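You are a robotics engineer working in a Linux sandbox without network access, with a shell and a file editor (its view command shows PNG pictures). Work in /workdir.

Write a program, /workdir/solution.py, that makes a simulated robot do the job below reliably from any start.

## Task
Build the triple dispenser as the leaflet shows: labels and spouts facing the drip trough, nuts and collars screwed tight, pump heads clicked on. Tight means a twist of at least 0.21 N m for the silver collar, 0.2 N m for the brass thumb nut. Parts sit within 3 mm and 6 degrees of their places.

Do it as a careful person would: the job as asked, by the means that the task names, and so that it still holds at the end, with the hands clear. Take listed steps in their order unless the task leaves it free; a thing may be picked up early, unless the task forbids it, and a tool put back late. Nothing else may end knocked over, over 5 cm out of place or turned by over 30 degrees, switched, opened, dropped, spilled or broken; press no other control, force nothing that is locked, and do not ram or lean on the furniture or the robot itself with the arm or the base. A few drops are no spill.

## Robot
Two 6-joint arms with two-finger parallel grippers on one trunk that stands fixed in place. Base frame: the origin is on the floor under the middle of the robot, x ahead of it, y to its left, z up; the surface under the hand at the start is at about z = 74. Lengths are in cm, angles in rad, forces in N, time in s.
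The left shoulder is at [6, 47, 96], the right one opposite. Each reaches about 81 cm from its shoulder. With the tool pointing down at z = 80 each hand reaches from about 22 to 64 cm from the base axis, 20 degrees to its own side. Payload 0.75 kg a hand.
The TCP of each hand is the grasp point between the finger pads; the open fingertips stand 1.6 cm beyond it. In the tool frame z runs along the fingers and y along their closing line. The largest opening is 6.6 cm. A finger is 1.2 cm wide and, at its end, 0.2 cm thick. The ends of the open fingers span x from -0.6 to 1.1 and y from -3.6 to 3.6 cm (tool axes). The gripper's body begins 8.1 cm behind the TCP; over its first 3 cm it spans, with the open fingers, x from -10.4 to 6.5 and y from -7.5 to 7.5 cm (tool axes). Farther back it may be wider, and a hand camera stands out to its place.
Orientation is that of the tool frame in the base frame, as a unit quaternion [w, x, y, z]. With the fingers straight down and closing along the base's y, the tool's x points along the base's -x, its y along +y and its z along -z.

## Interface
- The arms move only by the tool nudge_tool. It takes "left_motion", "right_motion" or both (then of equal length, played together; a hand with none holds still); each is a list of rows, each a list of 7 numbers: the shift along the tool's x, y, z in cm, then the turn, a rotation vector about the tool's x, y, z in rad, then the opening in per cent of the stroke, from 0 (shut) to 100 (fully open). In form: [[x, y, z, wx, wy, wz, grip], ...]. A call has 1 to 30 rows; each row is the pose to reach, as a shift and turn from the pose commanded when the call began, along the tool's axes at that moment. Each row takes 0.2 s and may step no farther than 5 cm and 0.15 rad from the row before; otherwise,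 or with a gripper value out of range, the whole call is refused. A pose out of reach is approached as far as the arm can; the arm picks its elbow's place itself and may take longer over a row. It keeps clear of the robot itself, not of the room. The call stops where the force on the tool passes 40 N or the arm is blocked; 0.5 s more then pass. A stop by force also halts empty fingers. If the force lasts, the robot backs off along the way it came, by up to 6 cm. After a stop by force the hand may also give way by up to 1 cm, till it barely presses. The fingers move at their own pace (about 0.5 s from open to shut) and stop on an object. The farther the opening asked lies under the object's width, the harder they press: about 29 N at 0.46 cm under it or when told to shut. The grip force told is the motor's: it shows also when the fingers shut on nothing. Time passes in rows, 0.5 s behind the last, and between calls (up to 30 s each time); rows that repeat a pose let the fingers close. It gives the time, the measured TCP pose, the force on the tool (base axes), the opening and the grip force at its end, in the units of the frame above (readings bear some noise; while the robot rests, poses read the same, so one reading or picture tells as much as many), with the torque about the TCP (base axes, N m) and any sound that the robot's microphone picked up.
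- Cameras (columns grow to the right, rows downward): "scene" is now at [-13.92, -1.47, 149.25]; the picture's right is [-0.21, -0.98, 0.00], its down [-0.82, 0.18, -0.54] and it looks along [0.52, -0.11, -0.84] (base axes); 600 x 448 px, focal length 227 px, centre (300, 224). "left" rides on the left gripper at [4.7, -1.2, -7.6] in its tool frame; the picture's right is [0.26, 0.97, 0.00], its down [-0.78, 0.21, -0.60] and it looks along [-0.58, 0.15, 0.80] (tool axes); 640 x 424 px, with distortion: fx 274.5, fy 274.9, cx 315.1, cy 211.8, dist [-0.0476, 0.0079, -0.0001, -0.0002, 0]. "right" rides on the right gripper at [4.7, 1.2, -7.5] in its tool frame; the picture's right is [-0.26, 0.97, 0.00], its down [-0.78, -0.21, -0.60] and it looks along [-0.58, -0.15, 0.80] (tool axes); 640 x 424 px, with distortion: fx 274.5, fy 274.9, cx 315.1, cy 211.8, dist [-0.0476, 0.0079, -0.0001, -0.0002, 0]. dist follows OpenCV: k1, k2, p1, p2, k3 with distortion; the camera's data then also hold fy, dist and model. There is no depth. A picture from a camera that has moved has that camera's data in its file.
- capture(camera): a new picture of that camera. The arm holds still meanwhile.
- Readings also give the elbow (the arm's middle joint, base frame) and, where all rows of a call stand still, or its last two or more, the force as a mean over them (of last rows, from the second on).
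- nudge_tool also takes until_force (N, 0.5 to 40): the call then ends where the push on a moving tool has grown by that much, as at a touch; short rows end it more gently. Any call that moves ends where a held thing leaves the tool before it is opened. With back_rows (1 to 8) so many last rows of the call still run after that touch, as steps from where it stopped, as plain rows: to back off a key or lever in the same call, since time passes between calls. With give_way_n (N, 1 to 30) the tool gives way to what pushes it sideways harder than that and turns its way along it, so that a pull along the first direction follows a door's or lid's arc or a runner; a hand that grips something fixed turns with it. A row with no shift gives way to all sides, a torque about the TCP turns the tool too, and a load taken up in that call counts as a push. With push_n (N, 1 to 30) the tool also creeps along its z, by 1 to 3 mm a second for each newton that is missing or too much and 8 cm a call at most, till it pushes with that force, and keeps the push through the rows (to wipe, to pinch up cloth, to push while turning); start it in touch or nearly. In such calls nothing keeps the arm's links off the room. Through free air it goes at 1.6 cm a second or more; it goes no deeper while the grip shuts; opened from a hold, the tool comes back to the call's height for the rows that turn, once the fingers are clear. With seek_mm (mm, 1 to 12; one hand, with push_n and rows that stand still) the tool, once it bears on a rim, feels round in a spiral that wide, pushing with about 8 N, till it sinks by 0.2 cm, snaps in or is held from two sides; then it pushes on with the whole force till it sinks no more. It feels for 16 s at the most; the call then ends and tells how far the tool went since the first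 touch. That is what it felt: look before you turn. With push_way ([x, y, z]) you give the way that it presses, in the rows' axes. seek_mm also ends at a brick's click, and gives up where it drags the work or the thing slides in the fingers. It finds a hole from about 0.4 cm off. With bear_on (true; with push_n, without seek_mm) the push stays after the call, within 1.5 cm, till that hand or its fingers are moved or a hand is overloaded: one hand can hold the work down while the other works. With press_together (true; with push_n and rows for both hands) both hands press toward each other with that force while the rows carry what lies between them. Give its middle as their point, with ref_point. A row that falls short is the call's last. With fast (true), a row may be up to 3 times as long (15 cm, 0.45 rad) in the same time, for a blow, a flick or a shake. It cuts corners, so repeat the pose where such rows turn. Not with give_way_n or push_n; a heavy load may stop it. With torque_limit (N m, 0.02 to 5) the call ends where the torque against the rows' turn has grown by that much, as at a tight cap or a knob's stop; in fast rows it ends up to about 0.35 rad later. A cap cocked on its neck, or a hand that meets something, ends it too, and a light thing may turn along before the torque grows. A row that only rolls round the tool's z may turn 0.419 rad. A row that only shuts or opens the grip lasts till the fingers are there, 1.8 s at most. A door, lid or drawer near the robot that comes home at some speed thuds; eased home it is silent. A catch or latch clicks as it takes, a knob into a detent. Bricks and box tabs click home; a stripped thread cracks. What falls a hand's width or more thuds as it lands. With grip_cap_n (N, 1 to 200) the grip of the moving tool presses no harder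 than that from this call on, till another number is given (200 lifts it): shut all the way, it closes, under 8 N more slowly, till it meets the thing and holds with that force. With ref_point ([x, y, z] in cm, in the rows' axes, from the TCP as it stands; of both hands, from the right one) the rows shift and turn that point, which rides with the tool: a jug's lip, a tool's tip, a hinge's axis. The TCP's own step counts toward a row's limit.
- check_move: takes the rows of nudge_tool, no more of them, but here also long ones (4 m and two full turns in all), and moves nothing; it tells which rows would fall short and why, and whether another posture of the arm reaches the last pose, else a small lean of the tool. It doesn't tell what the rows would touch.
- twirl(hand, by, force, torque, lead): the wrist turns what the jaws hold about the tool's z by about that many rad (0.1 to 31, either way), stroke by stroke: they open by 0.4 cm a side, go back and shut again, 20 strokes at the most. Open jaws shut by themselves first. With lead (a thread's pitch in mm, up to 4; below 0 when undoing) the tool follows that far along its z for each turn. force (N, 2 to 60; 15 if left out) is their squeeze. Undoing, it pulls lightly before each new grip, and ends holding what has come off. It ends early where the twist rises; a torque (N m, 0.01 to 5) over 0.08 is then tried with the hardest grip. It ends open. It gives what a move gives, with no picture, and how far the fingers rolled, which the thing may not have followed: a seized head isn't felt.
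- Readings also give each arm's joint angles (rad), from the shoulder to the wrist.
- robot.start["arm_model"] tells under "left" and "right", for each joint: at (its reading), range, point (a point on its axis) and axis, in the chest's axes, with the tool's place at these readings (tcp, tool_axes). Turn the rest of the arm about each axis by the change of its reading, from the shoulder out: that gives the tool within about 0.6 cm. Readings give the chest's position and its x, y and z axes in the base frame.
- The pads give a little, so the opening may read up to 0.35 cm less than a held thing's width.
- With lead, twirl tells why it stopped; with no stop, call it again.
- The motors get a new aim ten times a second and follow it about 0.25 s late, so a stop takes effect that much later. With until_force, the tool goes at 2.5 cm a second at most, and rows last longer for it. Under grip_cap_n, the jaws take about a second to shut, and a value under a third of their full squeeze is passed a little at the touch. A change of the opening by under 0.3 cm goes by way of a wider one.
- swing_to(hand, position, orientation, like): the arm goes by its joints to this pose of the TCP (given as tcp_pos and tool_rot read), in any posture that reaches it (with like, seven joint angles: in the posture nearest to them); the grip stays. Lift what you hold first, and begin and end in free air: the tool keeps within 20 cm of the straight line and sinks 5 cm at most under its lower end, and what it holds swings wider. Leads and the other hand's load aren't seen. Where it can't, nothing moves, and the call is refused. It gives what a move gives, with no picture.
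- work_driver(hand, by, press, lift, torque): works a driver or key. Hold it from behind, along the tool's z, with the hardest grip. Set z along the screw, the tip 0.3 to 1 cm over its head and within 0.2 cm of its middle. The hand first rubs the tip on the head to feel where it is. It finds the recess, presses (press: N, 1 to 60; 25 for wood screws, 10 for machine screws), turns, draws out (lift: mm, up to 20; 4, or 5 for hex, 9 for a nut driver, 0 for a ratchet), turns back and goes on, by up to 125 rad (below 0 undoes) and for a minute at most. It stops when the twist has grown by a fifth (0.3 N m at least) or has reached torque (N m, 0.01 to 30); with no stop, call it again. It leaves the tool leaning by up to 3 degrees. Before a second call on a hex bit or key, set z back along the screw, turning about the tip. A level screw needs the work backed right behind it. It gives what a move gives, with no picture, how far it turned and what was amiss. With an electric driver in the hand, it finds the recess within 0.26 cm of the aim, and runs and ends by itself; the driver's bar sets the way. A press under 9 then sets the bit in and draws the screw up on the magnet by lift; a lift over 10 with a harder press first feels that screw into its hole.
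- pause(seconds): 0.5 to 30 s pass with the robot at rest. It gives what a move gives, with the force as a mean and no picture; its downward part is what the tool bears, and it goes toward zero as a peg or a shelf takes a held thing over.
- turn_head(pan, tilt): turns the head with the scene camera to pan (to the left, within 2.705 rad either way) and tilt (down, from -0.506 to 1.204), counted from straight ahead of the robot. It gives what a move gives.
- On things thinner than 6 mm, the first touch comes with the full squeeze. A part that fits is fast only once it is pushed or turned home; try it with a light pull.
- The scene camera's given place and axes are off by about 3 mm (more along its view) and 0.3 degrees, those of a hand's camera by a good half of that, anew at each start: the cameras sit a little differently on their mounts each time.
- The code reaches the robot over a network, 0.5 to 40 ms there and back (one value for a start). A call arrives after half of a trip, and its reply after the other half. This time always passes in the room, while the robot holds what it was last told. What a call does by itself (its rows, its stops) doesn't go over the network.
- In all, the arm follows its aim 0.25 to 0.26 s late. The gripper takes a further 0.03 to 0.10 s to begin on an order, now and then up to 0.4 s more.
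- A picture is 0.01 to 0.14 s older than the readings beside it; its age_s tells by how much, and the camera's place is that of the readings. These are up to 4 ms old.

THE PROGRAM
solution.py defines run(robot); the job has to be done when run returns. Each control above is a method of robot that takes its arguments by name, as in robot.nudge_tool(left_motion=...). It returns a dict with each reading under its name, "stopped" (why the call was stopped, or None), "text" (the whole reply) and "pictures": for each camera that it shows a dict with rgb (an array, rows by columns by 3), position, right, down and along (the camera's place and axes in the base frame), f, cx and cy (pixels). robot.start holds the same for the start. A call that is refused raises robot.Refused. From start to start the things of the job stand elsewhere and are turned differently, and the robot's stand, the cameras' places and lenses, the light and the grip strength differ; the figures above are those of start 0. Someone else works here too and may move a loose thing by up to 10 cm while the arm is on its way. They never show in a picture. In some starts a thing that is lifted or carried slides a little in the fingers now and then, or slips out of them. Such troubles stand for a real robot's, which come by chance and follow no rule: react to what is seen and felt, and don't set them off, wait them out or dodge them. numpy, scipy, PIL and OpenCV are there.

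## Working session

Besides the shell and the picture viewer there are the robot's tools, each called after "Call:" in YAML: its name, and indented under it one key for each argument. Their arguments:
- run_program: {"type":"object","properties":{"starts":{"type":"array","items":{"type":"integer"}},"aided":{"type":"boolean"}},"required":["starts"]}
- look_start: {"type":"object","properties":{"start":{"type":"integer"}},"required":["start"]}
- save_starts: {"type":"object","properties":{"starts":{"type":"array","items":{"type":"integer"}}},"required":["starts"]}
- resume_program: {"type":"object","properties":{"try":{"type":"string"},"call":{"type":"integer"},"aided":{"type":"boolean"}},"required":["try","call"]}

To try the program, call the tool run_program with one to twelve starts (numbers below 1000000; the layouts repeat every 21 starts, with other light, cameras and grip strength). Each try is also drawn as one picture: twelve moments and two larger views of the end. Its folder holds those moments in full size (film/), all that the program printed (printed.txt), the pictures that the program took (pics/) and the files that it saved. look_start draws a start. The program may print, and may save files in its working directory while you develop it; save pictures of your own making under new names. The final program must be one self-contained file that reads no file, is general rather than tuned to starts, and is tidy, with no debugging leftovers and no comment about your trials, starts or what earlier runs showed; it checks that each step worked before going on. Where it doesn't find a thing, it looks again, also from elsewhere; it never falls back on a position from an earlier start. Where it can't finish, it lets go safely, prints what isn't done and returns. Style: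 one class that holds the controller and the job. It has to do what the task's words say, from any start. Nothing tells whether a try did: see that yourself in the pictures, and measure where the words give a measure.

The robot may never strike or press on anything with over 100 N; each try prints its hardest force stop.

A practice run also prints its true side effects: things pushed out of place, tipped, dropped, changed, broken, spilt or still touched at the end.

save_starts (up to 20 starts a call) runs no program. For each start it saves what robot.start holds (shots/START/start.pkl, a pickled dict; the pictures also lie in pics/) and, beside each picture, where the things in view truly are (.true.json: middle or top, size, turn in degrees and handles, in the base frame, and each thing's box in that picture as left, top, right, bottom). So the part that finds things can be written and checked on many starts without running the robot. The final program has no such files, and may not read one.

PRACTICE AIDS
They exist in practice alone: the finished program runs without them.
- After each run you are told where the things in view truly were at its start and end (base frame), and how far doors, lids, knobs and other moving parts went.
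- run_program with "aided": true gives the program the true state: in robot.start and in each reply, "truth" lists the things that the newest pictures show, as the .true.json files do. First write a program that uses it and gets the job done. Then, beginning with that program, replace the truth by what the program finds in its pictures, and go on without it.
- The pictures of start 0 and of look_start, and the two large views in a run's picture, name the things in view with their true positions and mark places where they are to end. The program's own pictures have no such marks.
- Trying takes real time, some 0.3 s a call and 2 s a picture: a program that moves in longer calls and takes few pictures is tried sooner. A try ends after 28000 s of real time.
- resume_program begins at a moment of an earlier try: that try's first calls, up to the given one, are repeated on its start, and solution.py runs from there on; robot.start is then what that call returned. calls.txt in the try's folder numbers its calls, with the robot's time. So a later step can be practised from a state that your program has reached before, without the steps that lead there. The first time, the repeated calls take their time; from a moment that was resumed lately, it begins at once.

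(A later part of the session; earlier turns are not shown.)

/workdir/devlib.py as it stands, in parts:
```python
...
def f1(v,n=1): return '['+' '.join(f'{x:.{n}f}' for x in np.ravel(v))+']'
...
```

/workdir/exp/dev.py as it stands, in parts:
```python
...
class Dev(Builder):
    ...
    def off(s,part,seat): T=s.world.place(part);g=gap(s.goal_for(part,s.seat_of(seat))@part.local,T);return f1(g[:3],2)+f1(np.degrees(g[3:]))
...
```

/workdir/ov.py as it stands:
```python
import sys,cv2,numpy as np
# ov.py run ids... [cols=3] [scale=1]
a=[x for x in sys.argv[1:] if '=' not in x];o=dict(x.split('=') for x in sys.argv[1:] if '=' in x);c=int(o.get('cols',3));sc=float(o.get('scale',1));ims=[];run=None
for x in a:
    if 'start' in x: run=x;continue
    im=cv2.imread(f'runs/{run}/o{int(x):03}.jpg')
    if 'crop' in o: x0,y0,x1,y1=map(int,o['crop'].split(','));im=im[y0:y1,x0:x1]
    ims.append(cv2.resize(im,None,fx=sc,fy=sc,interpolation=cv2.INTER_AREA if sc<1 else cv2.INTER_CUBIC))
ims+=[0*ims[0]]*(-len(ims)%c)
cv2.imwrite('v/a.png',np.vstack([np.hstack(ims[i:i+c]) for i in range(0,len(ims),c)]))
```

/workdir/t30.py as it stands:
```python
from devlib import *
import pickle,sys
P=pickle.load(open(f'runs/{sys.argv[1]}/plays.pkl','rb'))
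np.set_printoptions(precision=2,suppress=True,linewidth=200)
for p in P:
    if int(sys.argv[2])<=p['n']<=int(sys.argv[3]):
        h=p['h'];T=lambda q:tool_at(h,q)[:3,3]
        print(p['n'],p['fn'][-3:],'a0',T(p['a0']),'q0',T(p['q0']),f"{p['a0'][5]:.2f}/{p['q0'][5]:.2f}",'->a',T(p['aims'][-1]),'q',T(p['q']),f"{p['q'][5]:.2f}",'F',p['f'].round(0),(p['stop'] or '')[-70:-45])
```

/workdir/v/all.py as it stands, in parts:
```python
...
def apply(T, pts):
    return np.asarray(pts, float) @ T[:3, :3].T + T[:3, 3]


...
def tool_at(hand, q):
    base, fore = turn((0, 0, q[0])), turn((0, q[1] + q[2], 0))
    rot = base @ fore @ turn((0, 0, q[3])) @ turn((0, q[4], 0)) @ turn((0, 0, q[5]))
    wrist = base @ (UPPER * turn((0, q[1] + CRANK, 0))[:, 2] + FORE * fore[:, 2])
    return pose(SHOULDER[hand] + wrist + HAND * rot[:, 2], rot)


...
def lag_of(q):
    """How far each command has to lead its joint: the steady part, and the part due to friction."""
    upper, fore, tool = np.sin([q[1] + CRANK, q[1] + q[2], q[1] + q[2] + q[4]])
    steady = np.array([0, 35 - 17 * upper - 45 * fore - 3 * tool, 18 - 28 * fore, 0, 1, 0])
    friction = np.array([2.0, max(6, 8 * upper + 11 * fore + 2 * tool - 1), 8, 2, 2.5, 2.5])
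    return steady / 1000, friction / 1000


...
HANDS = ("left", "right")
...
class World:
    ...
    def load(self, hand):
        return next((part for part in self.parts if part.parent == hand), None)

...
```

```bash
cd /workdir && python3 t30.py 015_start2 369 391 | sed 's/\b0\././g;s/  */ /g' | cut -c1-190; python3 ov.py 015_start2 79 80 82 cols=3 scale=0.8
```

```text
369 ['travel', 'follow', 'drive'] a0 [35.65 -5.13 92.39] q0 [35.48 -4.77 89.97] -1.12/-1.12 ->a [25.58 27.17 78.63] q [25.46 27.17 78.96] -2.23 F [ . -1. 2.] 
371 ['sink', 'follow', 'drive'] a0 [25.58 27.17 78.63] q0 [25.46 27.17 78.96] -2.25/-2.23 ->a [25.62 27.41 75.1 ] q [25.6 27.24 76.74] -2.28 F [ 1. -1. 1.] 
373 ['sink', 'follow', 'drive'] a0 [25.62 27.41 75.1 ] q0 [25.6 27.24 76.74] -2.32/-2.28 ->a [25.52 27.46 75.02] q [25.44 27.54 76.57] -2.28 F [-1. 1. 1.] 
374 ['sink', 'follow', 'drive'] a0 [25.52 27.46 75.02] q0 [25.44 27.54 76.57] -2.33/-2.28 ->a [25.51 27.47 75.02] q [25.35 27.66 76.58] -2.28 F [-. 1. 1.] 
375 ['settle', 'trim', 'drive'] a0 [25.51 27.47 75.02] q0 [25.35 27.66 76.58] -2.33/-2.28 ->a [25.69 27.15 76.17] q [25.54 27.26 77.27] -2.27 F [ 3. -2. -3.] 
376 ['settle', 'trim', 'drive'] a0 [25.69 27.15 76.17] q0 [25.54 27.26 77.27] -2.32/-2.27 ->a [25.79 27.11 76.93] q [25.66 27.27 78.03] -2.27 F [ 2. -2. -3.] 
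377 ['settle', 'trim', 'drive'] a0 [25.79 27.11 76.93] q0 [25.66 27.27 78.03] -2.30/-2.27 ->a [25.85 27.07 77.71] q [25.59 27.23 78.85] -2.25 F [ 2. -3. -2.] 
378 ['settle', 'trim', 'drive'] a0 [25.85 27.07 77.71] q0 [25.59 27.23 78.85] -2.29/-2.25 ->a [25.93 27.01 78.57] q [25.64 27.19 79.61] -2.24 F [ 1. -1. -2.] 
379 ['rise', 'follow', 'drive'] a0 [25.93 27.01 78.57] q0 [25.64 27.19 79.61] -2.28/-2.24 ->a [25.69 26.94 83.22] q [25.39 27.23 83.95] -2.16 F [-. -. -3.] 
380 ['travel', 'follow', 'drive'] a0 [25.69 26.94 83.22] q0 [25.39 27.23 83.95] -2.18/-2.16 ->a [25.83 27.18 78.62] q [25.75 26.97 80.2 ] -2.23 F [ 1. -. 1.] 
382 ['sink', 'follow', 'drive'] a0 [25.83 27.18 78.62] q0 [25.75 26.97 80.2 ] -2.26/-2.23 ->a [25.65 27.43 74.95] q [25.59 27.15 76.87] -2.29 F [ 1. -1. 3.] 
384 ['sink', 'follow', 'drive'] a0 [25.65 27.43 74.95] q0 [25.59 27.15 76.87] -2.34/-2.29 ->a [25.62 27.42 74.86] q [25.34 27.39 76.68] -2.28 F [-. 1. 2.] 
385 ['sink', 'follow', 'drive'] a0 [25.62 27.42 74.86] q0 [25.34 27.39 76.68] -2.34/-2.28 ->a [25.54 27.49 74.84] q [25.29 27.49 76.72] -2.29 F [. . 1.] 
386 ['settle', 'trim', 'drive'] a0 [25.54 27.49 74.84] q0 [25.29 27.49 76.72] -2.34/-2.29 ->a [25.72 27.2 76.19] q [25.51 27.22 77.52] -2.29 F [ 1. -2. -3.] 
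387 ['settle', 'trim', 'drive'] a0 [25.72 27.2 76.19] q0 [25.51 27.22 77.52] -2.34/-2.29 ->a [25.8 27.12 77.03] q [25.57 27.21 78.34] -2.28 F [ 2. -2. -3.] 
388 ['settle', 'trim', 'drive'] a0 [25.8 27.12 77.03] q0 [25.57 27.21 78.34] -2.33/-2.28 ->a [25.83 27.09 77.87] q [25.6 27.28 79.18] -2.27 F [ 1. -1. -4.] 
389 ['settle', 'trim', 'drive'] a0 [25.83 27.09 77.87] q0 [25.6 27.28 79.18] -2.32/-2.27 ->a [25.86 27.05 78.72] q [25.43 27.26 80.13] -2.25 F [ 2. -1. -2.] 
390 ['rise', 'follow', 'drive'] a0 [25.86 27.05 78.72] q0 [25.43 27.26 80.13] -2.30/-2.25 ->a [25.45 27.13 83.58] q [25.13 27.61 84.95] -2.16 F [-. 1. -3.] 
391 ['travel', 'follow', 'drive'] a0 [25.45 27.13 83.58] q0 [25.13 27.61 84.95] -2.19/-2.16 ->a [25.84 27.15 78.46] q [25.91 27.19 80.42] -2.23 F [ . -. 2.] 
```

View /workdir/v/a.png

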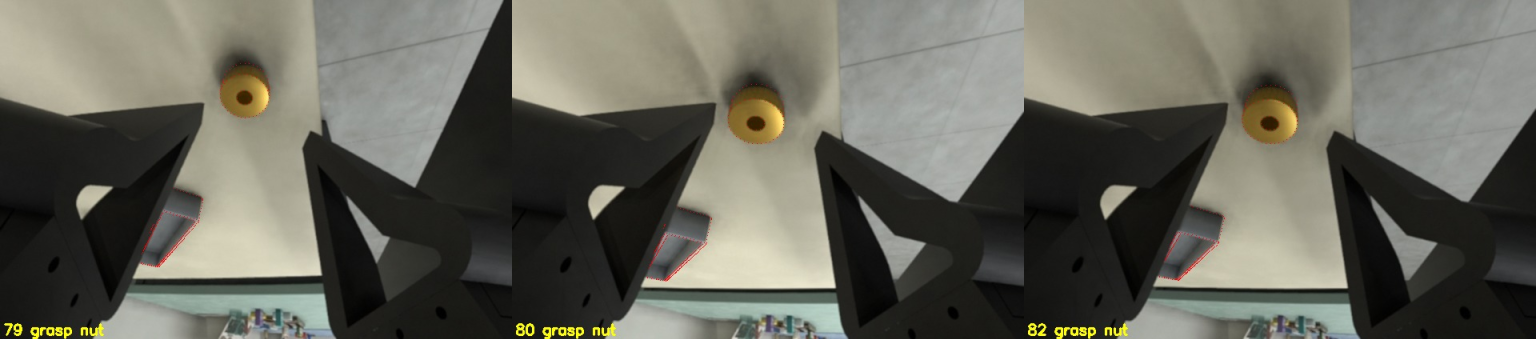

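```bash
cd /workdir && cat > t34.py <<'E'
from devlib import *
P=pickle.load(open(f'runs/{sys.argv[1]}/plays.pkl','rb'))
for p in P:
    if int(sys.argv[2])<=p['n']<=int(sys.argv[3]): print(p['n'],p['fn'][-3],len(p['aims']),'q',f1(p['q'],3),'a-q',f1(1000*(p['aims'][-1]-p['q']),0),'dq',f1(1000*(p['q']-p['q0']),0))
E
python3 t34.py 015_start2 365 391; python3 -c "
import pickle,glob
s=pickle.load(open(sorted(glob.glob('shots/*/start.pkl'))[0],'rb'))
for h in ('left','right'): print([j['range'] for j in s['arm_model'][h]['joints']] if 'joints' in s['arm_model'][h] else s['arm_model'][h])"
```

```text
365 relax 1 q [-1.094 0.862 0.884 0.130 1.238 -1.137] a-q [-0 -22 2 5 -19 -4] dq [0 0 -6 1 8 1]
366 release 3 q [-1.094 0.860 0.888 0.130 1.232 -1.138] a-q [-0 -20 -2 5 -12 -3] dq [-0 -3 4 0 -6 -1]
367 rise 5 q [-1.094 0.834 0.811 0.125 1.327 -1.122] a-q [-1 -41 3 3 -14 3] dq [1 -25 -77 -5 95 16]
369 travel 15 q [-0.913 0.232 2.337 0.271 0.659 -2.227] a-q [-3 11 1 20 -14 -25] dq [181 -602 1526 146 -668 -1105]
371 sink 8 q [-0.911 0.306 2.343 0.314 0.580 -2.283] a-q [1 57 1 38 -50 -42] dq [2 74 6 43 -79 -56]
373 sink 3 q [-0.909 0.310 2.349 0.313 0.580 -2.276] a-q [-3 55 -1 41 -54 -52] dq [3 4 5 -1 0 7]
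374 sink 4 q [-0.910 0.309 2.350 0.314 0.586 -2.284] a-q [-2 55 -2 39 -60 -44] dq [-2 -0 1 1 6 -8]
375 settle 1 q [-0.909 0.282 2.352 0.303 0.583 -2.271] a-q [-2 35 8 42 -57 -46] dq [1 -27 2 -11 -3 13]
376 settle 1 q [-0.909 0.255 2.353 0.304 0.603 -2.267] a-q [-0 34 8 32 -58 -37] dq [-0 -27 1 1 19 4]
377 settle 3 q [-0.909 0.226 2.354 0.286 0.626 -2.250] a-q [-1 36 9 42 -62 -44] dq [0 -30 1 -18 24 17]
378 settle 1 q [-0.909 0.199 2.353 0.280 0.646 -2.239] a-q [-0 32 9 37 -59 -41] dq [-0 -26 -0 -6 20 11]
379 rise 5 q [-0.909 0.066 2.323 0.219 0.811 -2.159] a-q [-1 16 13 19 -57 -18] dq [0 -133 -30 -61 165 80]
380 travel 4 q [-0.913 0.193 2.330 0.270 0.691 -2.229] a-q [1 50 10 34 -55 -33] dq [-4 127 7 51 -120 -70]
382 sink 9 q [-0.914 0.301 2.344 0.316 0.581 -2.290] a-q [3 66 3 48 -60 -51] dq [-1 108 14 46 -110 -61]
384 sink 4 q [-0.915 0.308 2.345 0.308 0.588 -2.277] a-q [3 63 1 56 -69 -65] dq [-0 6 1 -8 7 13]
385 sink 4 q [-0.917 0.305 2.349 0.315 0.588 -2.290] a-q [4 66 -1 49 -69 -51] dq [-2 -3 4 7 0 -13]
386 settle 1 q [-0.918 0.277 2.349 0.313 0.599 -2.292] a-q [1 40 13 52 -70 -51] dq [-1 -28 -1 -2 11 -2]
387 settle 1 q [-0.919 0.247 2.350 0.310 0.620 -2.280] a-q [1 41 9 44 -66 -52] dq [-1 -29 2 -3 21 13]
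388 settle 1 q [-0.919 0.219 2.349 0.305 0.649 -2.273] a-q [0 39 12 40 -72 -46] dq [-0 -28 -1 -6 29 7]
389 settle 3 q [-0.919 0.185 2.349 0.280 0.679 -2.249] a-q [-1 44 10 53 -76 -54] dq [0 -34 -0 -25 30 24]
390 rise 5 q [-0.914 0.037 2.317 0.219 0.865 -2.163] a-q [-5 37 15 24 -79 -28] dq [5 -148 -32 -61 186 86]
391 travel 4 q [-0.907 0.187 2.329 0.274 0.702 -2.228] a-q [-4 62 10 30 -71 -39] dq [6 150 12 55 -164 -65]
{'at': [0.9807, 0.63687, 0.0, 0.85731, -0.00105, 1.66679, 0.97546], 'range': [[-3.05433, 3.05433], [-1.81514, 1.22173], [0.0, 0.0], [0.03491, 3.10669], [-3.05433, 3.05433], [-1.8326, 2.19911], [-3.05433, 3.05433]], 'point': [[6.0, 47.0, -4.81], [6.0, 47.0, 0.0], [6.0, 47.0, 0.0], [18.59, 28.2, 20.58], [29.69, 11.63, 22.11], [35.24, 3.35, 22.87], [35.13, 3.52, 12.4]], 'axis': [[0.0, 0.0, -1.0], [0.8309, 0.5565, 0.0], [0.0, 0.0, 0.0], [0.8309, 0.5565, 0.0], [-0.5549, 0.8284, -0.0765], [0.8308, 0.5566, 0.001], [0.01, -0.0167, 0.9998]], 'slides': [False, False, False, False, False, False, False], 'tcp': [35.05, 3.68, 2.9], 'tool_axes': [[-0.9999, 0.0043, 0.0092], [0.0044, 0.9999, 0.0167], [-0.0092, 0.0167, -0.9998]]}
{'at': [0.54611, -0.19234, 0.0, 1.85005, 0.0, 1.49749, 0.54297], 'range': [[-3.05433, 3.05433], [-1.81514, 1.22173], [0.0, 0.0], [0.03491, 3.10669], [-3.05433, 3.05433], [-1.8326, 2.19911], [-3.05433, 3.05433]], 'point': [[6.0, -47.0, -4.8], [6.0, -47.0, 0.0], [6.0, -47.0, 0.0], [6.1, -46.94, 30.59], [23.12, -36.59, 28.85], [31.64, -31.42, 27.98], [31.51, -31.49, 17.51]], 'axis': [[0.0, 0.0, 1.0], [-0.5194, 0.8546, 0.0], [0.0, 0.0, 0.0], [-0.5194, 0.8546, 0.0], [0.8513, 0.5174, -0.0869], [-0.5194, 0.8546, 0.0001], [-0.0117, -0.007, -0.9999]], 'slides': [False, False, False, False, False, False, False], 'tcp': [31.41, -31.56, 8.01], 'tool_axes': [[-0.9999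, -0.0022, 0.0109], [-0.0023, 1.0, -0.007], [-0.0109, -0.007, -0.9999]]}
```

```bash
cd /workdir && sed -n '368,374p' runs/015_start2/calls.txt | cut -c1-250; cat runs/015_start2/printed.txt | cut -c1-400; cat > t35.py <<'E'
from devlib import *
for run in sorted(glob.glob('runs/01[2-5]_*/plays.pkl')):
    P=pickle.load(open(run,'rb'));out=[];off={h:0 for h in HANDS}
    for p in P:
        if 'aims' not in p or p['stop']: continue
        h=p['h'];q=p['q'];st,fr=lag_of(q);r=p['aims'][-1]-q-st;big=np.abs(r[[0,1,2,4]]).max()>.034
        if big and not off[h] and abs(p['f'][2])<4:
            T=tool_at(h,q);print(run[5:17],p['n'],h[0],p['step'],p['fn'][-3],'r',f1(1000*r,0),'q',f1(q,2),'tcp',f1(T[:3,3],0),'housing',f1(apply(T,(-11,0,-12)),0),'cam',f1(apply(T,(6.5,0,-9)),0))
        off[h]=big
E
python3 t35.py | sed 's/\b0\././g' | cut -c1-190 | head -40
```

```text
368 679.5 s capture
369 686.5 s nudge_tool
370 686.5 s capture
371 688.7 s nudge_tool
372 688.7 s capture
373 690.3 s nudge_tool
374 691.8 s nudge_tool
>gr >tr >co D D ~ bo >sl sl ~ ~ sl ~ ~ ~ ba <the fingers do not get around the nut> <the fingers do not get around the nut> <the fingers do not get around the nut> <the fingers do not get around the nut> <the fingers do not get around the nut> <the fingers do not get around the nut> FAIL the fingers do not get around the nut pu co he | real 1947 cpu 215
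012_start11/ 515 l grasp nut travel r [-2 27 -7 4 -41 -5] q [-.14 .23 2.27 .00 .67 .05] tcp [36 43 80] housing [47 41 91] cam [30 44 89]
013_start16/ 317 l grasp nut rise r [-4 2 -44 4 25 -6] q [-.56 1.11 .61 .02 1.26 -.07] tcp [59 14 80] housing [67 10 93] cam [52 18 88]
014_start18/ 36 r grasp stand sink r [1 -10 57 -2 -23 -6] q [.13 1.05 .45 .36 1.56 1.79] tcp [65 -32 89] housing [64 -47 96] cam [65 -29 100]
014_start2/p 44 r grasp stand rise r [1 65 -38 2 29 1] q [.49 .79 .63 .02 1.61 -.95] tcp [57 -20 97] housing [57 -10 110] cam [55 -27 106]
015_start10/ 116 r grasp rack drag r [41 13 -21 12 -4 -20] q [.87 .81 1.29 .00 1.07 -.71] tcp [39 -8 77] housing [39 3 89] cam [39 -14 86]
015_start10/ 297 r grasp bar sink r [3 53 -33 1 -1 -0] q [.75 1.23 .61 -.55 .71 -2.09] tcp [63 -4 78] housing [46 -5 79] cam [62 -5 89]
015_start10/ 309 r grasp nut travel r [-3 48 -34 3 -3 0] q [1.27 1.11 .70 .04 .73 -.10] tcp [27 20 81] housing [27 22 97] cam [24 10 84]
015_start10/ 319 r grasp nut grasp r [-2 16 -35 2 6 -7] q [1.26 1.15 .78 .03 .59 -.09] tcp [27 19 76] housing [27 21 92] cam [24 9 80]
015_start12/ 228 l grasp bar travel r [-2 40 -33 3 16 1] q [-.75 1.08 .70 .41 1.07 -.91] tcp [58 8 81] housing [62 8 97] cam [48 8 86]
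015_start12/ 233 l grasp bar rise r [-4 -4 -39 7 16 -1] q [-.75 1.07 .73 .42 1.06 -.93] tcp [58 8 81] housing [62 8 96] cam [48 8 86]
015_start12/ 335 l down nut sink r [-19 52 -2 71 -37 -79] q [-1.22 .64 1.66 .40 .79 1.74] tcp [27 5 77] housing [13 6 86] cam [31 4 88]
015_start12/ 341 r grasp nut travel r [89 606 -869 -521 294 -574] q [1.21 .28 1.96 .20 .80 -1.19] tcp [18 -9 85] housing [12 -2 99] cam [22 -15 93]
015_start18/ 131 l grasp rack drag r [-115 -16 -3 -18 3 10] q [-.91 .92 1.18 -.38 .66 .80] tcp [40 -4 77] housing [40 -9 93] cam [39 6 82]
015_start18/ 233 r grasp sleeve travel r [-1 33 -39 1 14 -5] q [.84 .91 .81 -.01 1.19 .07] tcp [47 -1 86] housing [53 4 100] cam [41 -7 93]
015_start18/ 303 l down nut travel r [-1 38 -27 1 -2 -2] q [-.82 1.08 .79 -.24 .97 .60] tcp [47 -3 78] housing [49 -8 93] cam [45 6 84]
015_start2/p 92 l grasp rack drag r [-112 22 -21 -30 -5 -22] q [-1.00 1.04 .84 -.09 1.11 .51] tcp [37 -5 77] housing [38 -13 91] cam [37 3 85]
015_start2/p 371 l grasp nut sink r [1 51 -4 38 -51 -42] q [-.91 .31 2.34 .31 .58 -2.28] tcp [26 27 77] housing [29 35 91] cam [22 20 84]
015_start6/p 73 r grasp rack drag r [36 -22 7 11 10 -6] q [.97 .67 1.61 -.01 .75 -.69] tcp [33 -7 76] housing [32 2 89] cam [33 -15 85]
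```

View /workdir/runs/015_start2/film.png

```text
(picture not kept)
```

```bash
cd /workdir && cat > lq.sh <<'E'
#!/bin/bash
# lq.sh run from to  (robot seconds)
sed 's/\b0\././g;s/  */ /g;s/rack \[[^]]*\]-\?[0-9]*//g;s/; the commanded pose is now the measured one//;s/(the readings.*//' runs/$1/log.txt | awk -v a=$2 -v b=$3 '$1>=a&&$1<=b' | grep -v "${X:-zzzz}" | cut -c1-${W:-130}
E
chmod +x lq.sh; for s in 12 10; do grep -n "TROUBLE\|FAIL\|== drag\|dragged\|found" runs/015_start$s/log.txt | cut -d: -f2 | cut -c1-90 | head -34; done; python3 ov.py 015_start18 67 68 69 70 cols=4 scale=0.6
```

```text
   90 c48 TROUBLE the grid slipped from the fingers
  101 c55   found [27.9 -35.3 74.0] [-0.11 0.09 -0.00]-1
  128 c71 == drag to [37.2 -6.9]
  158 c86 dragged [37.7 -6.0] 91
  213 c111 TROUBLE the fingers do not get around the shampoo
  554 c294 TROUBLE the bar does not go all the way in
  717 c356 TROUBLE the fingers do not get around the nut
  743 c367 TROUBLE the fingers do not get around the nut
  769 c378 TROUBLE the fingers do not get around the nut
  795 c389 TROUBLE the fingers do not get around the nut
  820 c400 TROUBLE the fingers do not get around the nut
  847 c411 TROUBLE the fingers do not get around the nut
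  849 c412 FAIL the fingers do not get around the nut
  880 c423 TROUBLE the fingers do not get around the pump
  920 c437 TROUBLE the fingers do not get around the pump
  927 c442 TROUBLE the pump is not where it should be
  937 c448   found [53.7 -33.0 74.0] -
  150 c80 == drag to [37.2 -6.9]
  181 c93 dragged [38.0 -8.1] 88
  181 c93 == drag to [37.2 -6.9]
  202 c107 dragged [38.1 -8.0] 88
  202 c107 == drag to [37.2 -6.9]
  225 c122 dragged [38.0 -8.0] 88
  225 c122 == drag to [37.2 -6.9]
  246 c136 dragged [38.1 -7.7] 88
  492 c268 TROUBLE the bar was not caught
  509 c281 TROUBLE the fingers do not get around the bar
  526 c292 TROUBLE the bar was not caught
  548 c304 TROUBLE the fingers do not get around the bar
  549 c305 TROUBLE there is no way to move the bar
  551 c306 TROUBLE there is no way to move the bar
  553 c307 FAIL there is no way to move the bar
  819 c480 TROUBLE the nut was not caught on its thread
  979 c596 TROUBLE the nut was not caught on its thread
 1195 c751 TROUBLE the nut was not caught on its thread
 1337 c853 TROUBLE the nut was not caught on its thread
 1645 c1055 TROUBLE the head is not where it should be
 1692 c1080 TROUBLE the head is not to be found
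 1739 c1104 TROUBLE the head is not to be found
 1786 c1128 TROUBLE the head is not to be found
 1832 c1152 TROUBLE the head is not to be found
 1875 c1176 TROUBLE the head is not to be found
 1875 c1176 FAIL the head is not to be found
```

View /workdir/v/a.png

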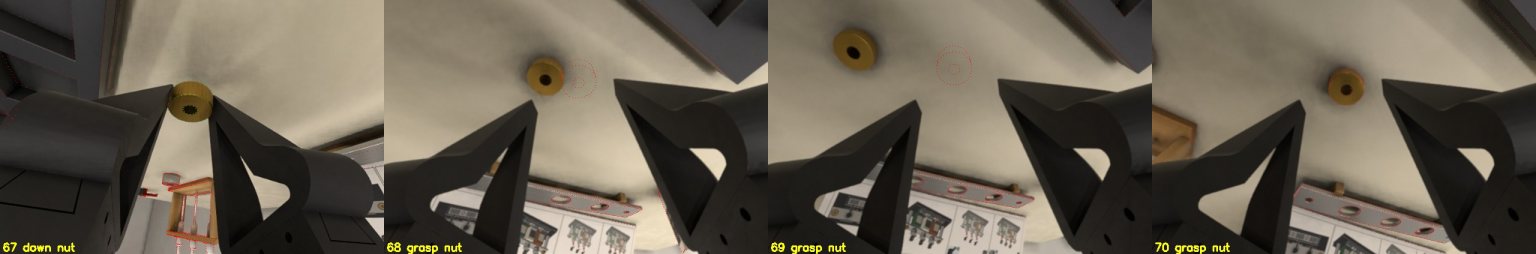

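```bash
cd /workdir && ./lq.sh 015_start12 195 240; python3 t30.py 015_start12 103 111 | sed 's/\b0\././g;s/  */ /g' | cut -c1-170; ./lq.sh 015_start12 849 960; python3 t30.py 015_start12 413 424 | sed 's/\b0\././g;s/  */ /g' | cut -c1-170
```

```text
 205 c105 #28 r shampoo [.28 .24 .01]-1 
 208 c107 #29 r shampoo [.27 .20 .01]-1 
 213 c111 TROUBLE the fingers do not get around the shampoo
 215 c112 == fit shampoo
 215 c112 label shampoo [3.0 -1.0 -1.0 -1.0] True
 215 c112 grasp shampoo right 21 0 1.2 [27.5 14.4 74.0]
 216 c114 #30 r shampoo [.26 .12 .01]-1 
 220 c116 #31 r shampoo [.25 .12 .01]-0 
 225 c119 width 2.47 33.3
 226 c120 in [.42 .00 1.03]
 236 c123 #32 l shampoo [.29 .00 .07]-4  [.58 .24 2.81][.7 -.5 .2]
 236 c124 #33 r shampoo [.22 .03 .06]-2  [.54 .24 2.79][.5 -.6 1.8]
103 ['park', 'follow', 'drive'] a0 [27.75 13.85 91.06] q0 [27.53 14.2 89.74] .21/.21 ->a [ 26.79 50.64 106.22] q [ 26.6 50.63 105.89] .51 F [-3. -1. -1.] 
104 ['travel', 'follow', 'drive'] a0 [ 37.98 -55.58 81.1 ] q0 [ 37.7 -55.53 80.73] .14/.14 ->a [26.51 15.22 91.12] q [26.36 14.86 90.41] .23 F [-. -3. 1.] 
106 ['sink', 'follow', 'drive'] a0 [26.51 15.22 91.12] q0 [26.36 14.86 90.41] .22/.23 ->a [26.92 15.55 87.6 ] q [26.61 15.37 87. ] .24 F [. . 2.] 
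108 ['sink', 'follow', 'drive'] a0 [26.92 15.55 87.6 ] q0 [26.61 15.37 87. ] .25/.24 ->a [26.88 15.47 87.46] q [26.62 15.19 86.36] .24 F [-2. -9. -.] 
109 ['sink', 'follow', 'drive'] a0 [26.88 15.47 87.46] q0 [26.62 15.19 86.36] .24/.24 ->a [26.82 15.58 87.46] q [26.69 15.26 86.37] .25 F [ . -2. 1.] 
110 ['settle', 'trim', 'drive'] a0 [26.82 15.58 87.46] q0 [26.69 15.26 86.37] .25/.25 ->a [26.88 15.62 88.94] q [26.84 15.4 86.97] .24 F [2. 6. .] 
111 ['settle', 'trim', 'drive'] a0 [26.88 15.62 88.94] q0 [26.84 15.4 86.97] .24/.24 ->a [26.79 15.65 89.45] q [26.7 15.19 87.12] .24 F [-1. -2. -2.] 
 849 c412 FAIL the fingers do not get around the nut
 849 c412 == fit pump
 849 c412 grasp pump right 0 0 .0 [51.9 -38.2 75.1]
 857 c415 #97 r pump [-.06 -.30 .05] 
 864 c417 #98 r pump [-.06 -.29 .06] 
 880 c423 TROUBLE the fingers do not get around the pump
 880 c423 == fit pump
 880 c423 grasp pump right 0 0 .0 [51.9 -38.2 75.2]
 881 c425 #99 r pump [.04 .03 .08] 
 891 c429 #100 r pump [.02 -.07 .06] 
 920 c437 TROUBLE the fingers do not get around the pump
 920 c437 == fit pump
 920 c437 grasp pump right 0 0 .0 [52.0 -38.0 75.2]
 922 c439 #101 r pump [.02 -.28 .09] 
 926 c440 ! unt=16.6612842980979 /11 r8 the force on the t F [-2 -1 1] M0.01
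 927 c442 #102 r NOT SEEN pump [.22 -.27 .11] 
 927 c442 TROUBLE the pump is not where it should be
 929 c443 == seek stand
 937 c448 found [53.7 -33.0 74.0] -
 937 c448 == fit pump
 937 c448 grasp pump right 0 0 .0 [51.9 -38.3 75.2]
 943 c450 #105 r pump [-.09 -.35 .08] 
 947 c453 #106 r pump [-.15 -.34 .08] 
 954 c458 width 1.25 32.9
 957 c459 in [.13 .00 .76]
414 ['travel', 'follow', 'drive'] a0 [ 23.1 -14.36 88.85] q0 [ 21.83 -19.37 91.67] -1.79/-1.91 ->a [ 52.69 -38.1 89.43] q [ 52.18 -41.57 94.08] -.04 F [1. 1. 2.] 
416 ['sink', 'follow', 'drive'] a0 [ 52.69 -38.1 89.43] q0 [ 52.18 -41.57 94.08] .03/-.04 ->a [ 52.42 -37.84 85.84] q [ 51.86 -41.72 90.49] -.03 F [1. . 2.] 
418 ['sink', 'follow', 'drive'] a0 [ 52.42 -37.84 85.84] q0 [ 51.86 -41.72 90.49] .03/-.03 ->a [ 52.48 -37.79 85.93] q [ 51.84 -41.88 90.57] -.04 F [-1. -. 1.] 
419 ['sink', 'follow', 'drive'] a0 [ 52.48 -37.79 85.93] q0 [ 51.84 -41.88 90.57] .03/-.04 ->a [ 52.43 -37.8 85.89] q [ 51.98 -41.96 90.54] -.04 F [. . 1.] 
420 ['settle', 'trim', 'drive'] a0 [ 52.43 -37.8 85.89] q0 [ 51.98 -41.96 90.54] .03/-.04 ->a [ 53.68 -40.98 90.81] q [ 53.08 -44.48 93.92] -.15 F [ . -. -3.] 
421 ['settle', 'trim', 'drive'] a0 [ 53.68 -40.98 90.81] q0 [ 53.08 -44.48 93.92] -.08/-.15 ->a [ 54.38 -43.59 94.23] q [ 54.09 -46.63 98.24] -.20 F [-3. -1. -1.] 
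422 ['settle', 'trim', 'drive'] a0 [ 54.38 -43.59 94.23] q0 [ 54.09 -46.63 98.24] -.12/-.20 ->a [ 53.8 -45.93 98.57] q [ 53.69 -48.47 103.46] -.24 F [-6. -1. -2.] 
423 ['settle', 'trim', 'drive'] a0 [ 53.8 -45.93 98.57] q0 [ 53.69 -48.47 103.46] -.14/-.24 ->a [ 53.31 -47.71 103.76] q [ 53.7 -49.87 108.77] -.31 F [-6. -1. -2.] 
424 ['travel', 'follow', 'drive'] a0 [ 53.31 -47.71 103.76] q0 [ 53.7 -49.87 108.77] -.17/-.31 ->a [ 52.46 -37.67 89.3 ] q [ 54.98 -50.92 111.67] -.45 F [-5. -1. -4.] 
```

```bash
cd /workdir && ./lq.sh 015_start10 465 550;  ./lq.sh 015_start12 440 600 | grep -v '#.* l '
```

```text
 465 c253 lower -.35 [.11 -.07 .02][-.2 -.1 -.0] F [-0 1 -1] TOUCH [-2 1 8]
 469 c257 #62 l sleeve [.36 -.06 -.06] 
 469 c257 == fit bar
 469 c257 grasp bar right 42 1 8.4 [64.2 -2.4 75.4]
 480 c259 #63 r bar [.49 -.19 -.04]-1 
 483 c261 #64 r bar [.49 -.21 -.04]-1 
 490 c267 width .02 25.4
 492 c268 TROUBLE the bar was not caught
 495 c270 == fit bar
 495 c270 grasp bar right 42 1 8.4 [64.2 -2.5 75.4]
 499 c272 #65 r bar [.66 -1.24 -.04]-1 
 503 c275 #66 r bar [.66 -1.18 -.04]-1 
 509 c281 TROUBLE the fingers do not get around the bar
 512 c283 == fit bar
 512 c283 grasp bar right 42 1 8.4 [64.2 -1.9 75.4]
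 516 c285 #67 r bar [.56 -.27 -.04]-1 
 519 c287 #68 r bar [.55 -.28 -.05]-1 
 524 c291 width .0 24.2
 526 c292 TROUBLE the bar was not caught
 527 c293 == fit bar
 527 c293 grasp bar right 42 1 8.4 [63.9 -1.3 75.4]
 539 c296 #69 r bar [.42 -.57 -.05]-1 
 542 c298 #70 r bar [.59 -.57 -.05]-1 
 548 c304 TROUBLE the fingers do not get around the bar
 549 c305 == fit bar
 549 c305 TROUBLE there is no way to move the bar
 444 c240 #60 r bar [.20 -.14 .84]1  [-.00 .04 3.30][-.2 -.3 .2]
 460 c250 lower 2.00 [-.11 -.09 2.27][-.3 .1 .0] F [1 -1 1]
 461 c251 lower 1.60 [-.04 -.10 1.88][-.3 .0 .2] F [-1 2 2]
 461 c252 #63 r bar [.26 -.20 .90]1  [-.04 -.13 1.86][-.5 -.2 .3]
 468 c257 #65 r bar [.24 -.20 .77]1  [.05 -.00 2.53][.1 -.4 -.0]
 472 c259 lower 1.15 [-.14 -.10 1.69][-.5 -.0 .1] F [-3 7 4]
 475 c261 lower .75 [.13 -.12 1.53][-.7 -.4 .8] F [0 -3 1] TOUCH [-3 4 9]
 485 c262 wiggle .25 [-.11 .08 1.53][-.2 .2 .2]
 487 c264 lower 1.15 [-.02 -.09 1.53][-.7 -.5 .2] F [1 -5 2] TOUCH [2 -4 8]
 488 c266 #67 r bar [.25 -.16 1.13]1  [-.16 -.08 1.99][-.6 -.2 .2]
 495 c272 #69 r bar [.29 -.15 1.01]1  [-.03 .02 2.37][-.2 -.6 .2]
 507 c280 lower 1.15 [.01 -.11 1.77][-.6 -.2 .6] F [-1 1 4]
 510 c282 lower .75 [.01 -.12 1.56][-.5 -.4 .5] F [0 -0 1] TOUCH [-2 1 13]
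 521 c283 wiggle .4 [-.18 .05 1.49][-.2 .2 .0]
 522 c284 lower 1.15 [-.02 -.07 1.49][-.2 -.2 .7] F [-6 9 1]
 525 c286 lower .75 [-.20 -.02 .83][-.2 .0 -.1] F [2 -4 -1] TOUCH [-1 -0 5]
 528 c288 lower -.35 [-.08 -.13 .66][-.3 -.7 .2] F [-1 -2 1] TOUCH [-3 2 12]
 539 c289 wiggle .2 [-.10 -.10 .82][-.5 .1 .2]
 541 c291 lower -.35 [-.07 -.11 .67][-.4 -.4 .2] F [1 -4 2] TOUCH [-4 4 14]
 552 c292 wiggle .4 [-.24 .00 .67][-.1 .1 -.1]
 554 c294 lower -.35 [-.05 -.09 .68][-.6 -.5 .3] F [3 -6 3] TOUCH [-2 2 16]
 554 c294 TROUBLE the bar does not go all the way in
 556 c295 == fit bar
 557 c297 #72 r bar [.27 -.20 .86]1  [-.03 .02 4.02][-.2 .1 -.1]
 561 c300 #74 r bar [.34 -.23 .66]2  [.02 .00 3.02][-.1 .2 -.0]
 565 c302 lower 2.00 [.01 -.01 2.25][-.2 -.3 -.4] F [-1 1 4]
 567 c304 lower 1.60 [.09 .00 2.13][.1 -.5 -.5] F [-1 2 -1] TOUCH [-4 4 7]
 567 c305 #76 r bar [.41 -.21 .70]1  [.08 .03 2.25][-.6 -.0 -.7]
 574 c311 #78 r bar [.27 -.26 .72]1  [.04 .08 2.27][-1.6 .8 -.4]
 584 c318 lower 1.15 [-.01 -.05 1.32][-.3 -.0 .3] F [-1 0 -0]
 586 c319 lower .75 [.02 .04 .62][-.2 -.1 .3] F [1 -2 2]
 588 c321 lower -.35 [.04 -.09 .21][-.6 -.6 .1] F [4 -8 3] TOUCH [-2 3 9]
 592 c325 == fit nut
 592 c325 grasp nut left 14 0 .7 [45.4 29.6 74.0]
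```

```bash
cd /workdir && ls shots | sort -n | tr '\n' ' '; ls shots/1 shots/1/pics; python3 - <<'E'
import json,glob,os
for s in sorted(os.listdir('shots'),key=int):
    o={}
    for f in glob.glob(f'shots/{s}/**/*.true.json',recursive=True):
        d=json.load(open(f));d=d if isinstance(d,list) else d.get('things',d.get('truth'))
        for t in d: o[t['name']]=t
    b=o.get('lock bar');r=o.get('dispenser rack')
    print(s,b and (b['centre'][:2],b['yaw']),'rack',r and (r['centre'][:2],r['yaw']),[(t['centre'],t.get('size'),t['foot_top_z']) for n,t in o.items() if 'nut' in n])
E
python3 ov.py 015_start12 60 62 63 66 67 72 015_start10 63 64 66 cols=3 scale=0.8
```

```text
0 1 2 3 4 5 6 7 8 9 10 11 12 13 14 15 16 17 18 19 shots/1:
pics
start.pkl

shots/1/pics:
000_left.json
000_left.png
000_left.true.json
000_right.json
000_right.png
000_right.true.json
000_scene.json
000_scene.png
000_scene.true.json
0 ([63.0, -7.0], -89.0) rack ([43.5, -12.2], -90.0) []
1 ([66.3, 6.6], -88.0) rack ([51.9, 4.1], -92.0) []
2 ([58.4, 7.3], -83.0) rack ([45.8, 6.7], -92.0) []
3 ([61.2, -12.8], -90.0) rack ([46.4, -12.6], 83.0) []
4 ([59.2, 9.2], -100.0) rack ([45.1, 6.0], -93.0) []
5 ([68.3, -15.4], -91.0) rack ([53.2, -0.7], -93.0) []
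6 ([61.1, -4.6], -89.0) rack ([47.5, -1.0], -87.0) []
7 ([60.8, 9.0], -85.0) rack ([46.8, 4.0], -93.0) []
8 ([60.0, -3.1], -83.0) rack ([45.7, -8.7], -86.0) []
9 ([64.4, 7.0], -90.0) rack ([51.9, 2.3], -95.0) []
10 ([63.7, -2.3], -85.0) rack ([47.2, -5.2], 95.0) []
11 ([60.7, 8.4], -97.0) rack ([45.9, 3.3], 83.0) []
12 ([58.6, 4.5], -85.0) rack ([42.3, 6.0], 101.0) []
13 ([62.5, -3.0], -78.0) rack ([48.0, 0.2], -96.0) []
14 ([59.4, -2.2], -87.0) rack ([47.4, -5.5], -92.0) []
15 ([61.8, 3.5], -94.0) rack ([48.3, 0.9], -94.0) []
16 ([59.5, -8.0], -90.0) rack ([42.3, -12.2], -100.0) []
17 ([59.7, -6.8], -92.0) rack ([44.1, -9.0], -97.0) []
18 ([64.6, 3.9], -89.0) rack ([53.1, -0.2], -89.0) []
19 ([55.4, -8.9], -86.0) rack ([43.6, -7.5], -89.0) []
```

View /workdir/v/a.png

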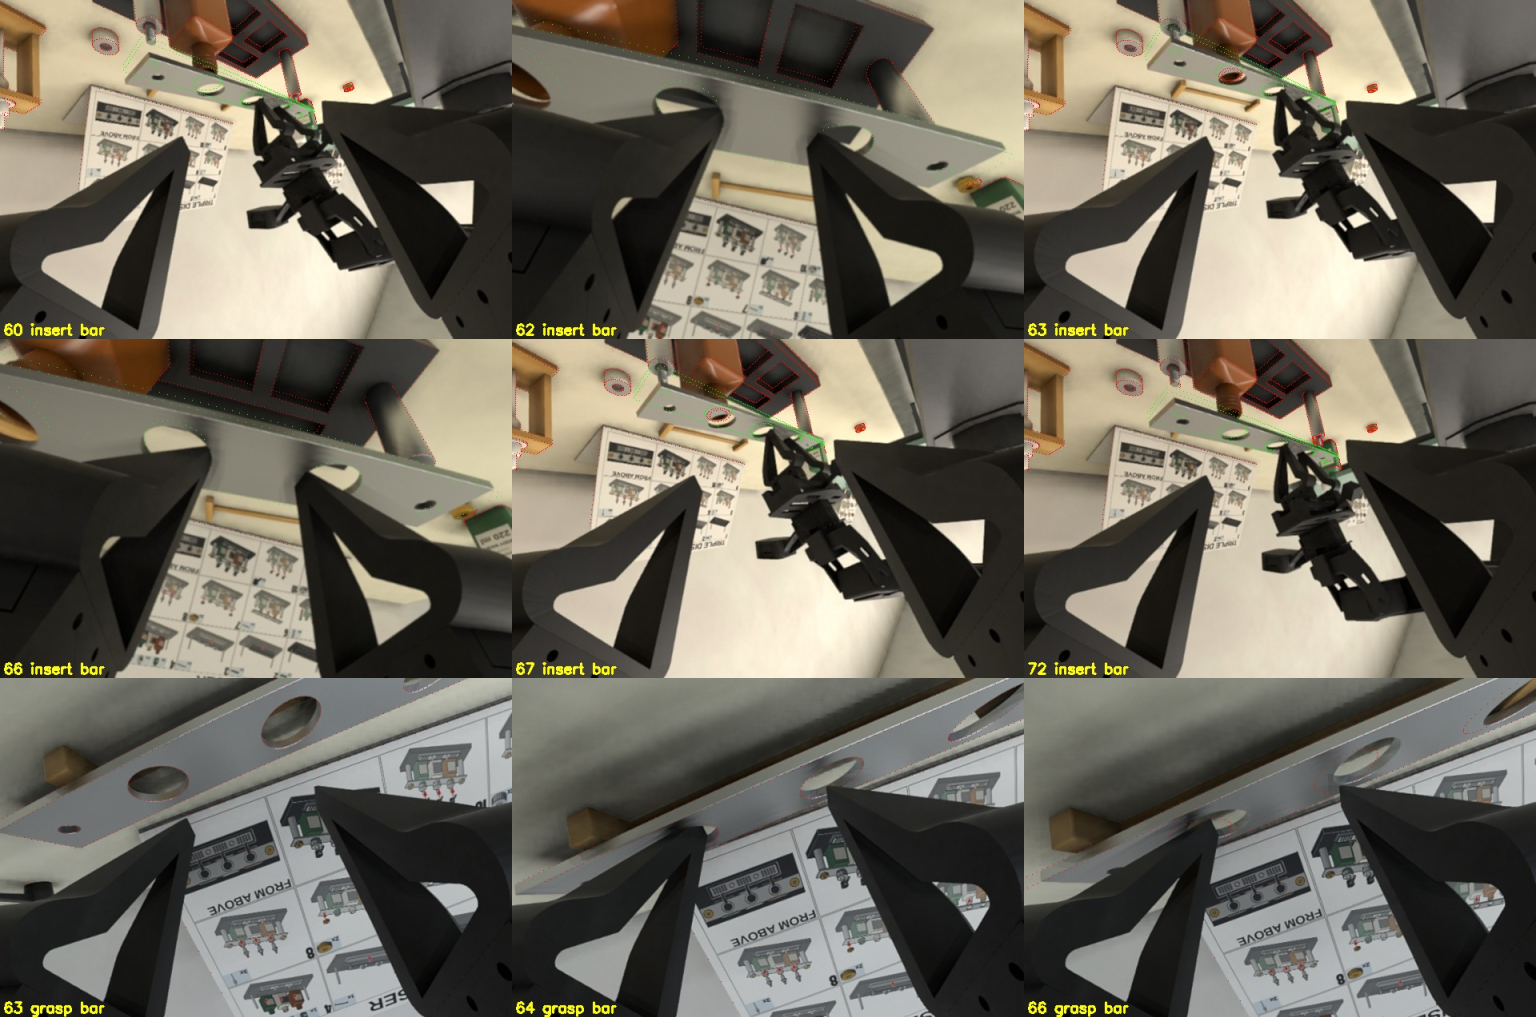

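```bash
cd /workdir && ./lq.sh 015_start10 1590 1660; for s in 2 6; do grep "grasp bar\|down bar" runs/015_start$s/log.txt; done; python3 ov.py 015_start10 $(grep -B6 "head is not where" runs/015_start10/log.txt | grep -o '#[0-9]*' | tr -d '#' | tail -1 | awk '{print $1-3,$1-2,$1-1,$1}') cols=4 scale=0.6
```

```text
 1590 c1016 #204 l   h .22
 1590 c1017 #205 r None None  h .22
 1594 c1018 width 3.26 9.7
 1598 c1020 ! tor=.1 /14 r6 the torque grew by F [-0 -2 -0] M-.14
 1598 c1020 rolled 1.81
 1601 c1024 #206 l   h .07
 1601 c1025 #207 r None None  h .09
 1609 c1030 width 3.27 33.5
 1612 c1032 ! tor=.3 /29 r5 the torque grew by F [0 -0 0] M0.02
 1612 c1032 rolled .23
 1614 c1036 #208 l   h .08
 1614 c1037 #209 r None None  h .09
 1625 c1044 width 3.37 32.6
 1628 c1046 ! tor=.3 /29 r5 the torque grew by F [-0 0 -0] M0.00
 1628 c1046 rolled .23
 1632 c1050 #210 l   h .07
 1632 c1051 #211 r None None  h .08
 1632 c1051 == fit head
 1632 c1051 grasp head right 0 0 .0 [60.5 -57.9 74.0]
 1645 c1055 #212 r NOT SEEN head - 
 1645 c1055 TROUBLE the head is not where it should be
 1647 c1056 == seek head
  491 c267 grasp bar left 14 2 1.7 [58.0 7.9 75.4]
  682 c375 grasp bar right 28 1 3.0 [60.8 -4.4 75.4]
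  723 c392 down bar [47.7 -2.7 74.0]
  723 c392 grasp bar right 7 0 0.3 [47.7 -2.7 74.0]
  738 c401 grasp bar right 7 0 0.3 [47.6 -2.7 74.0]
```

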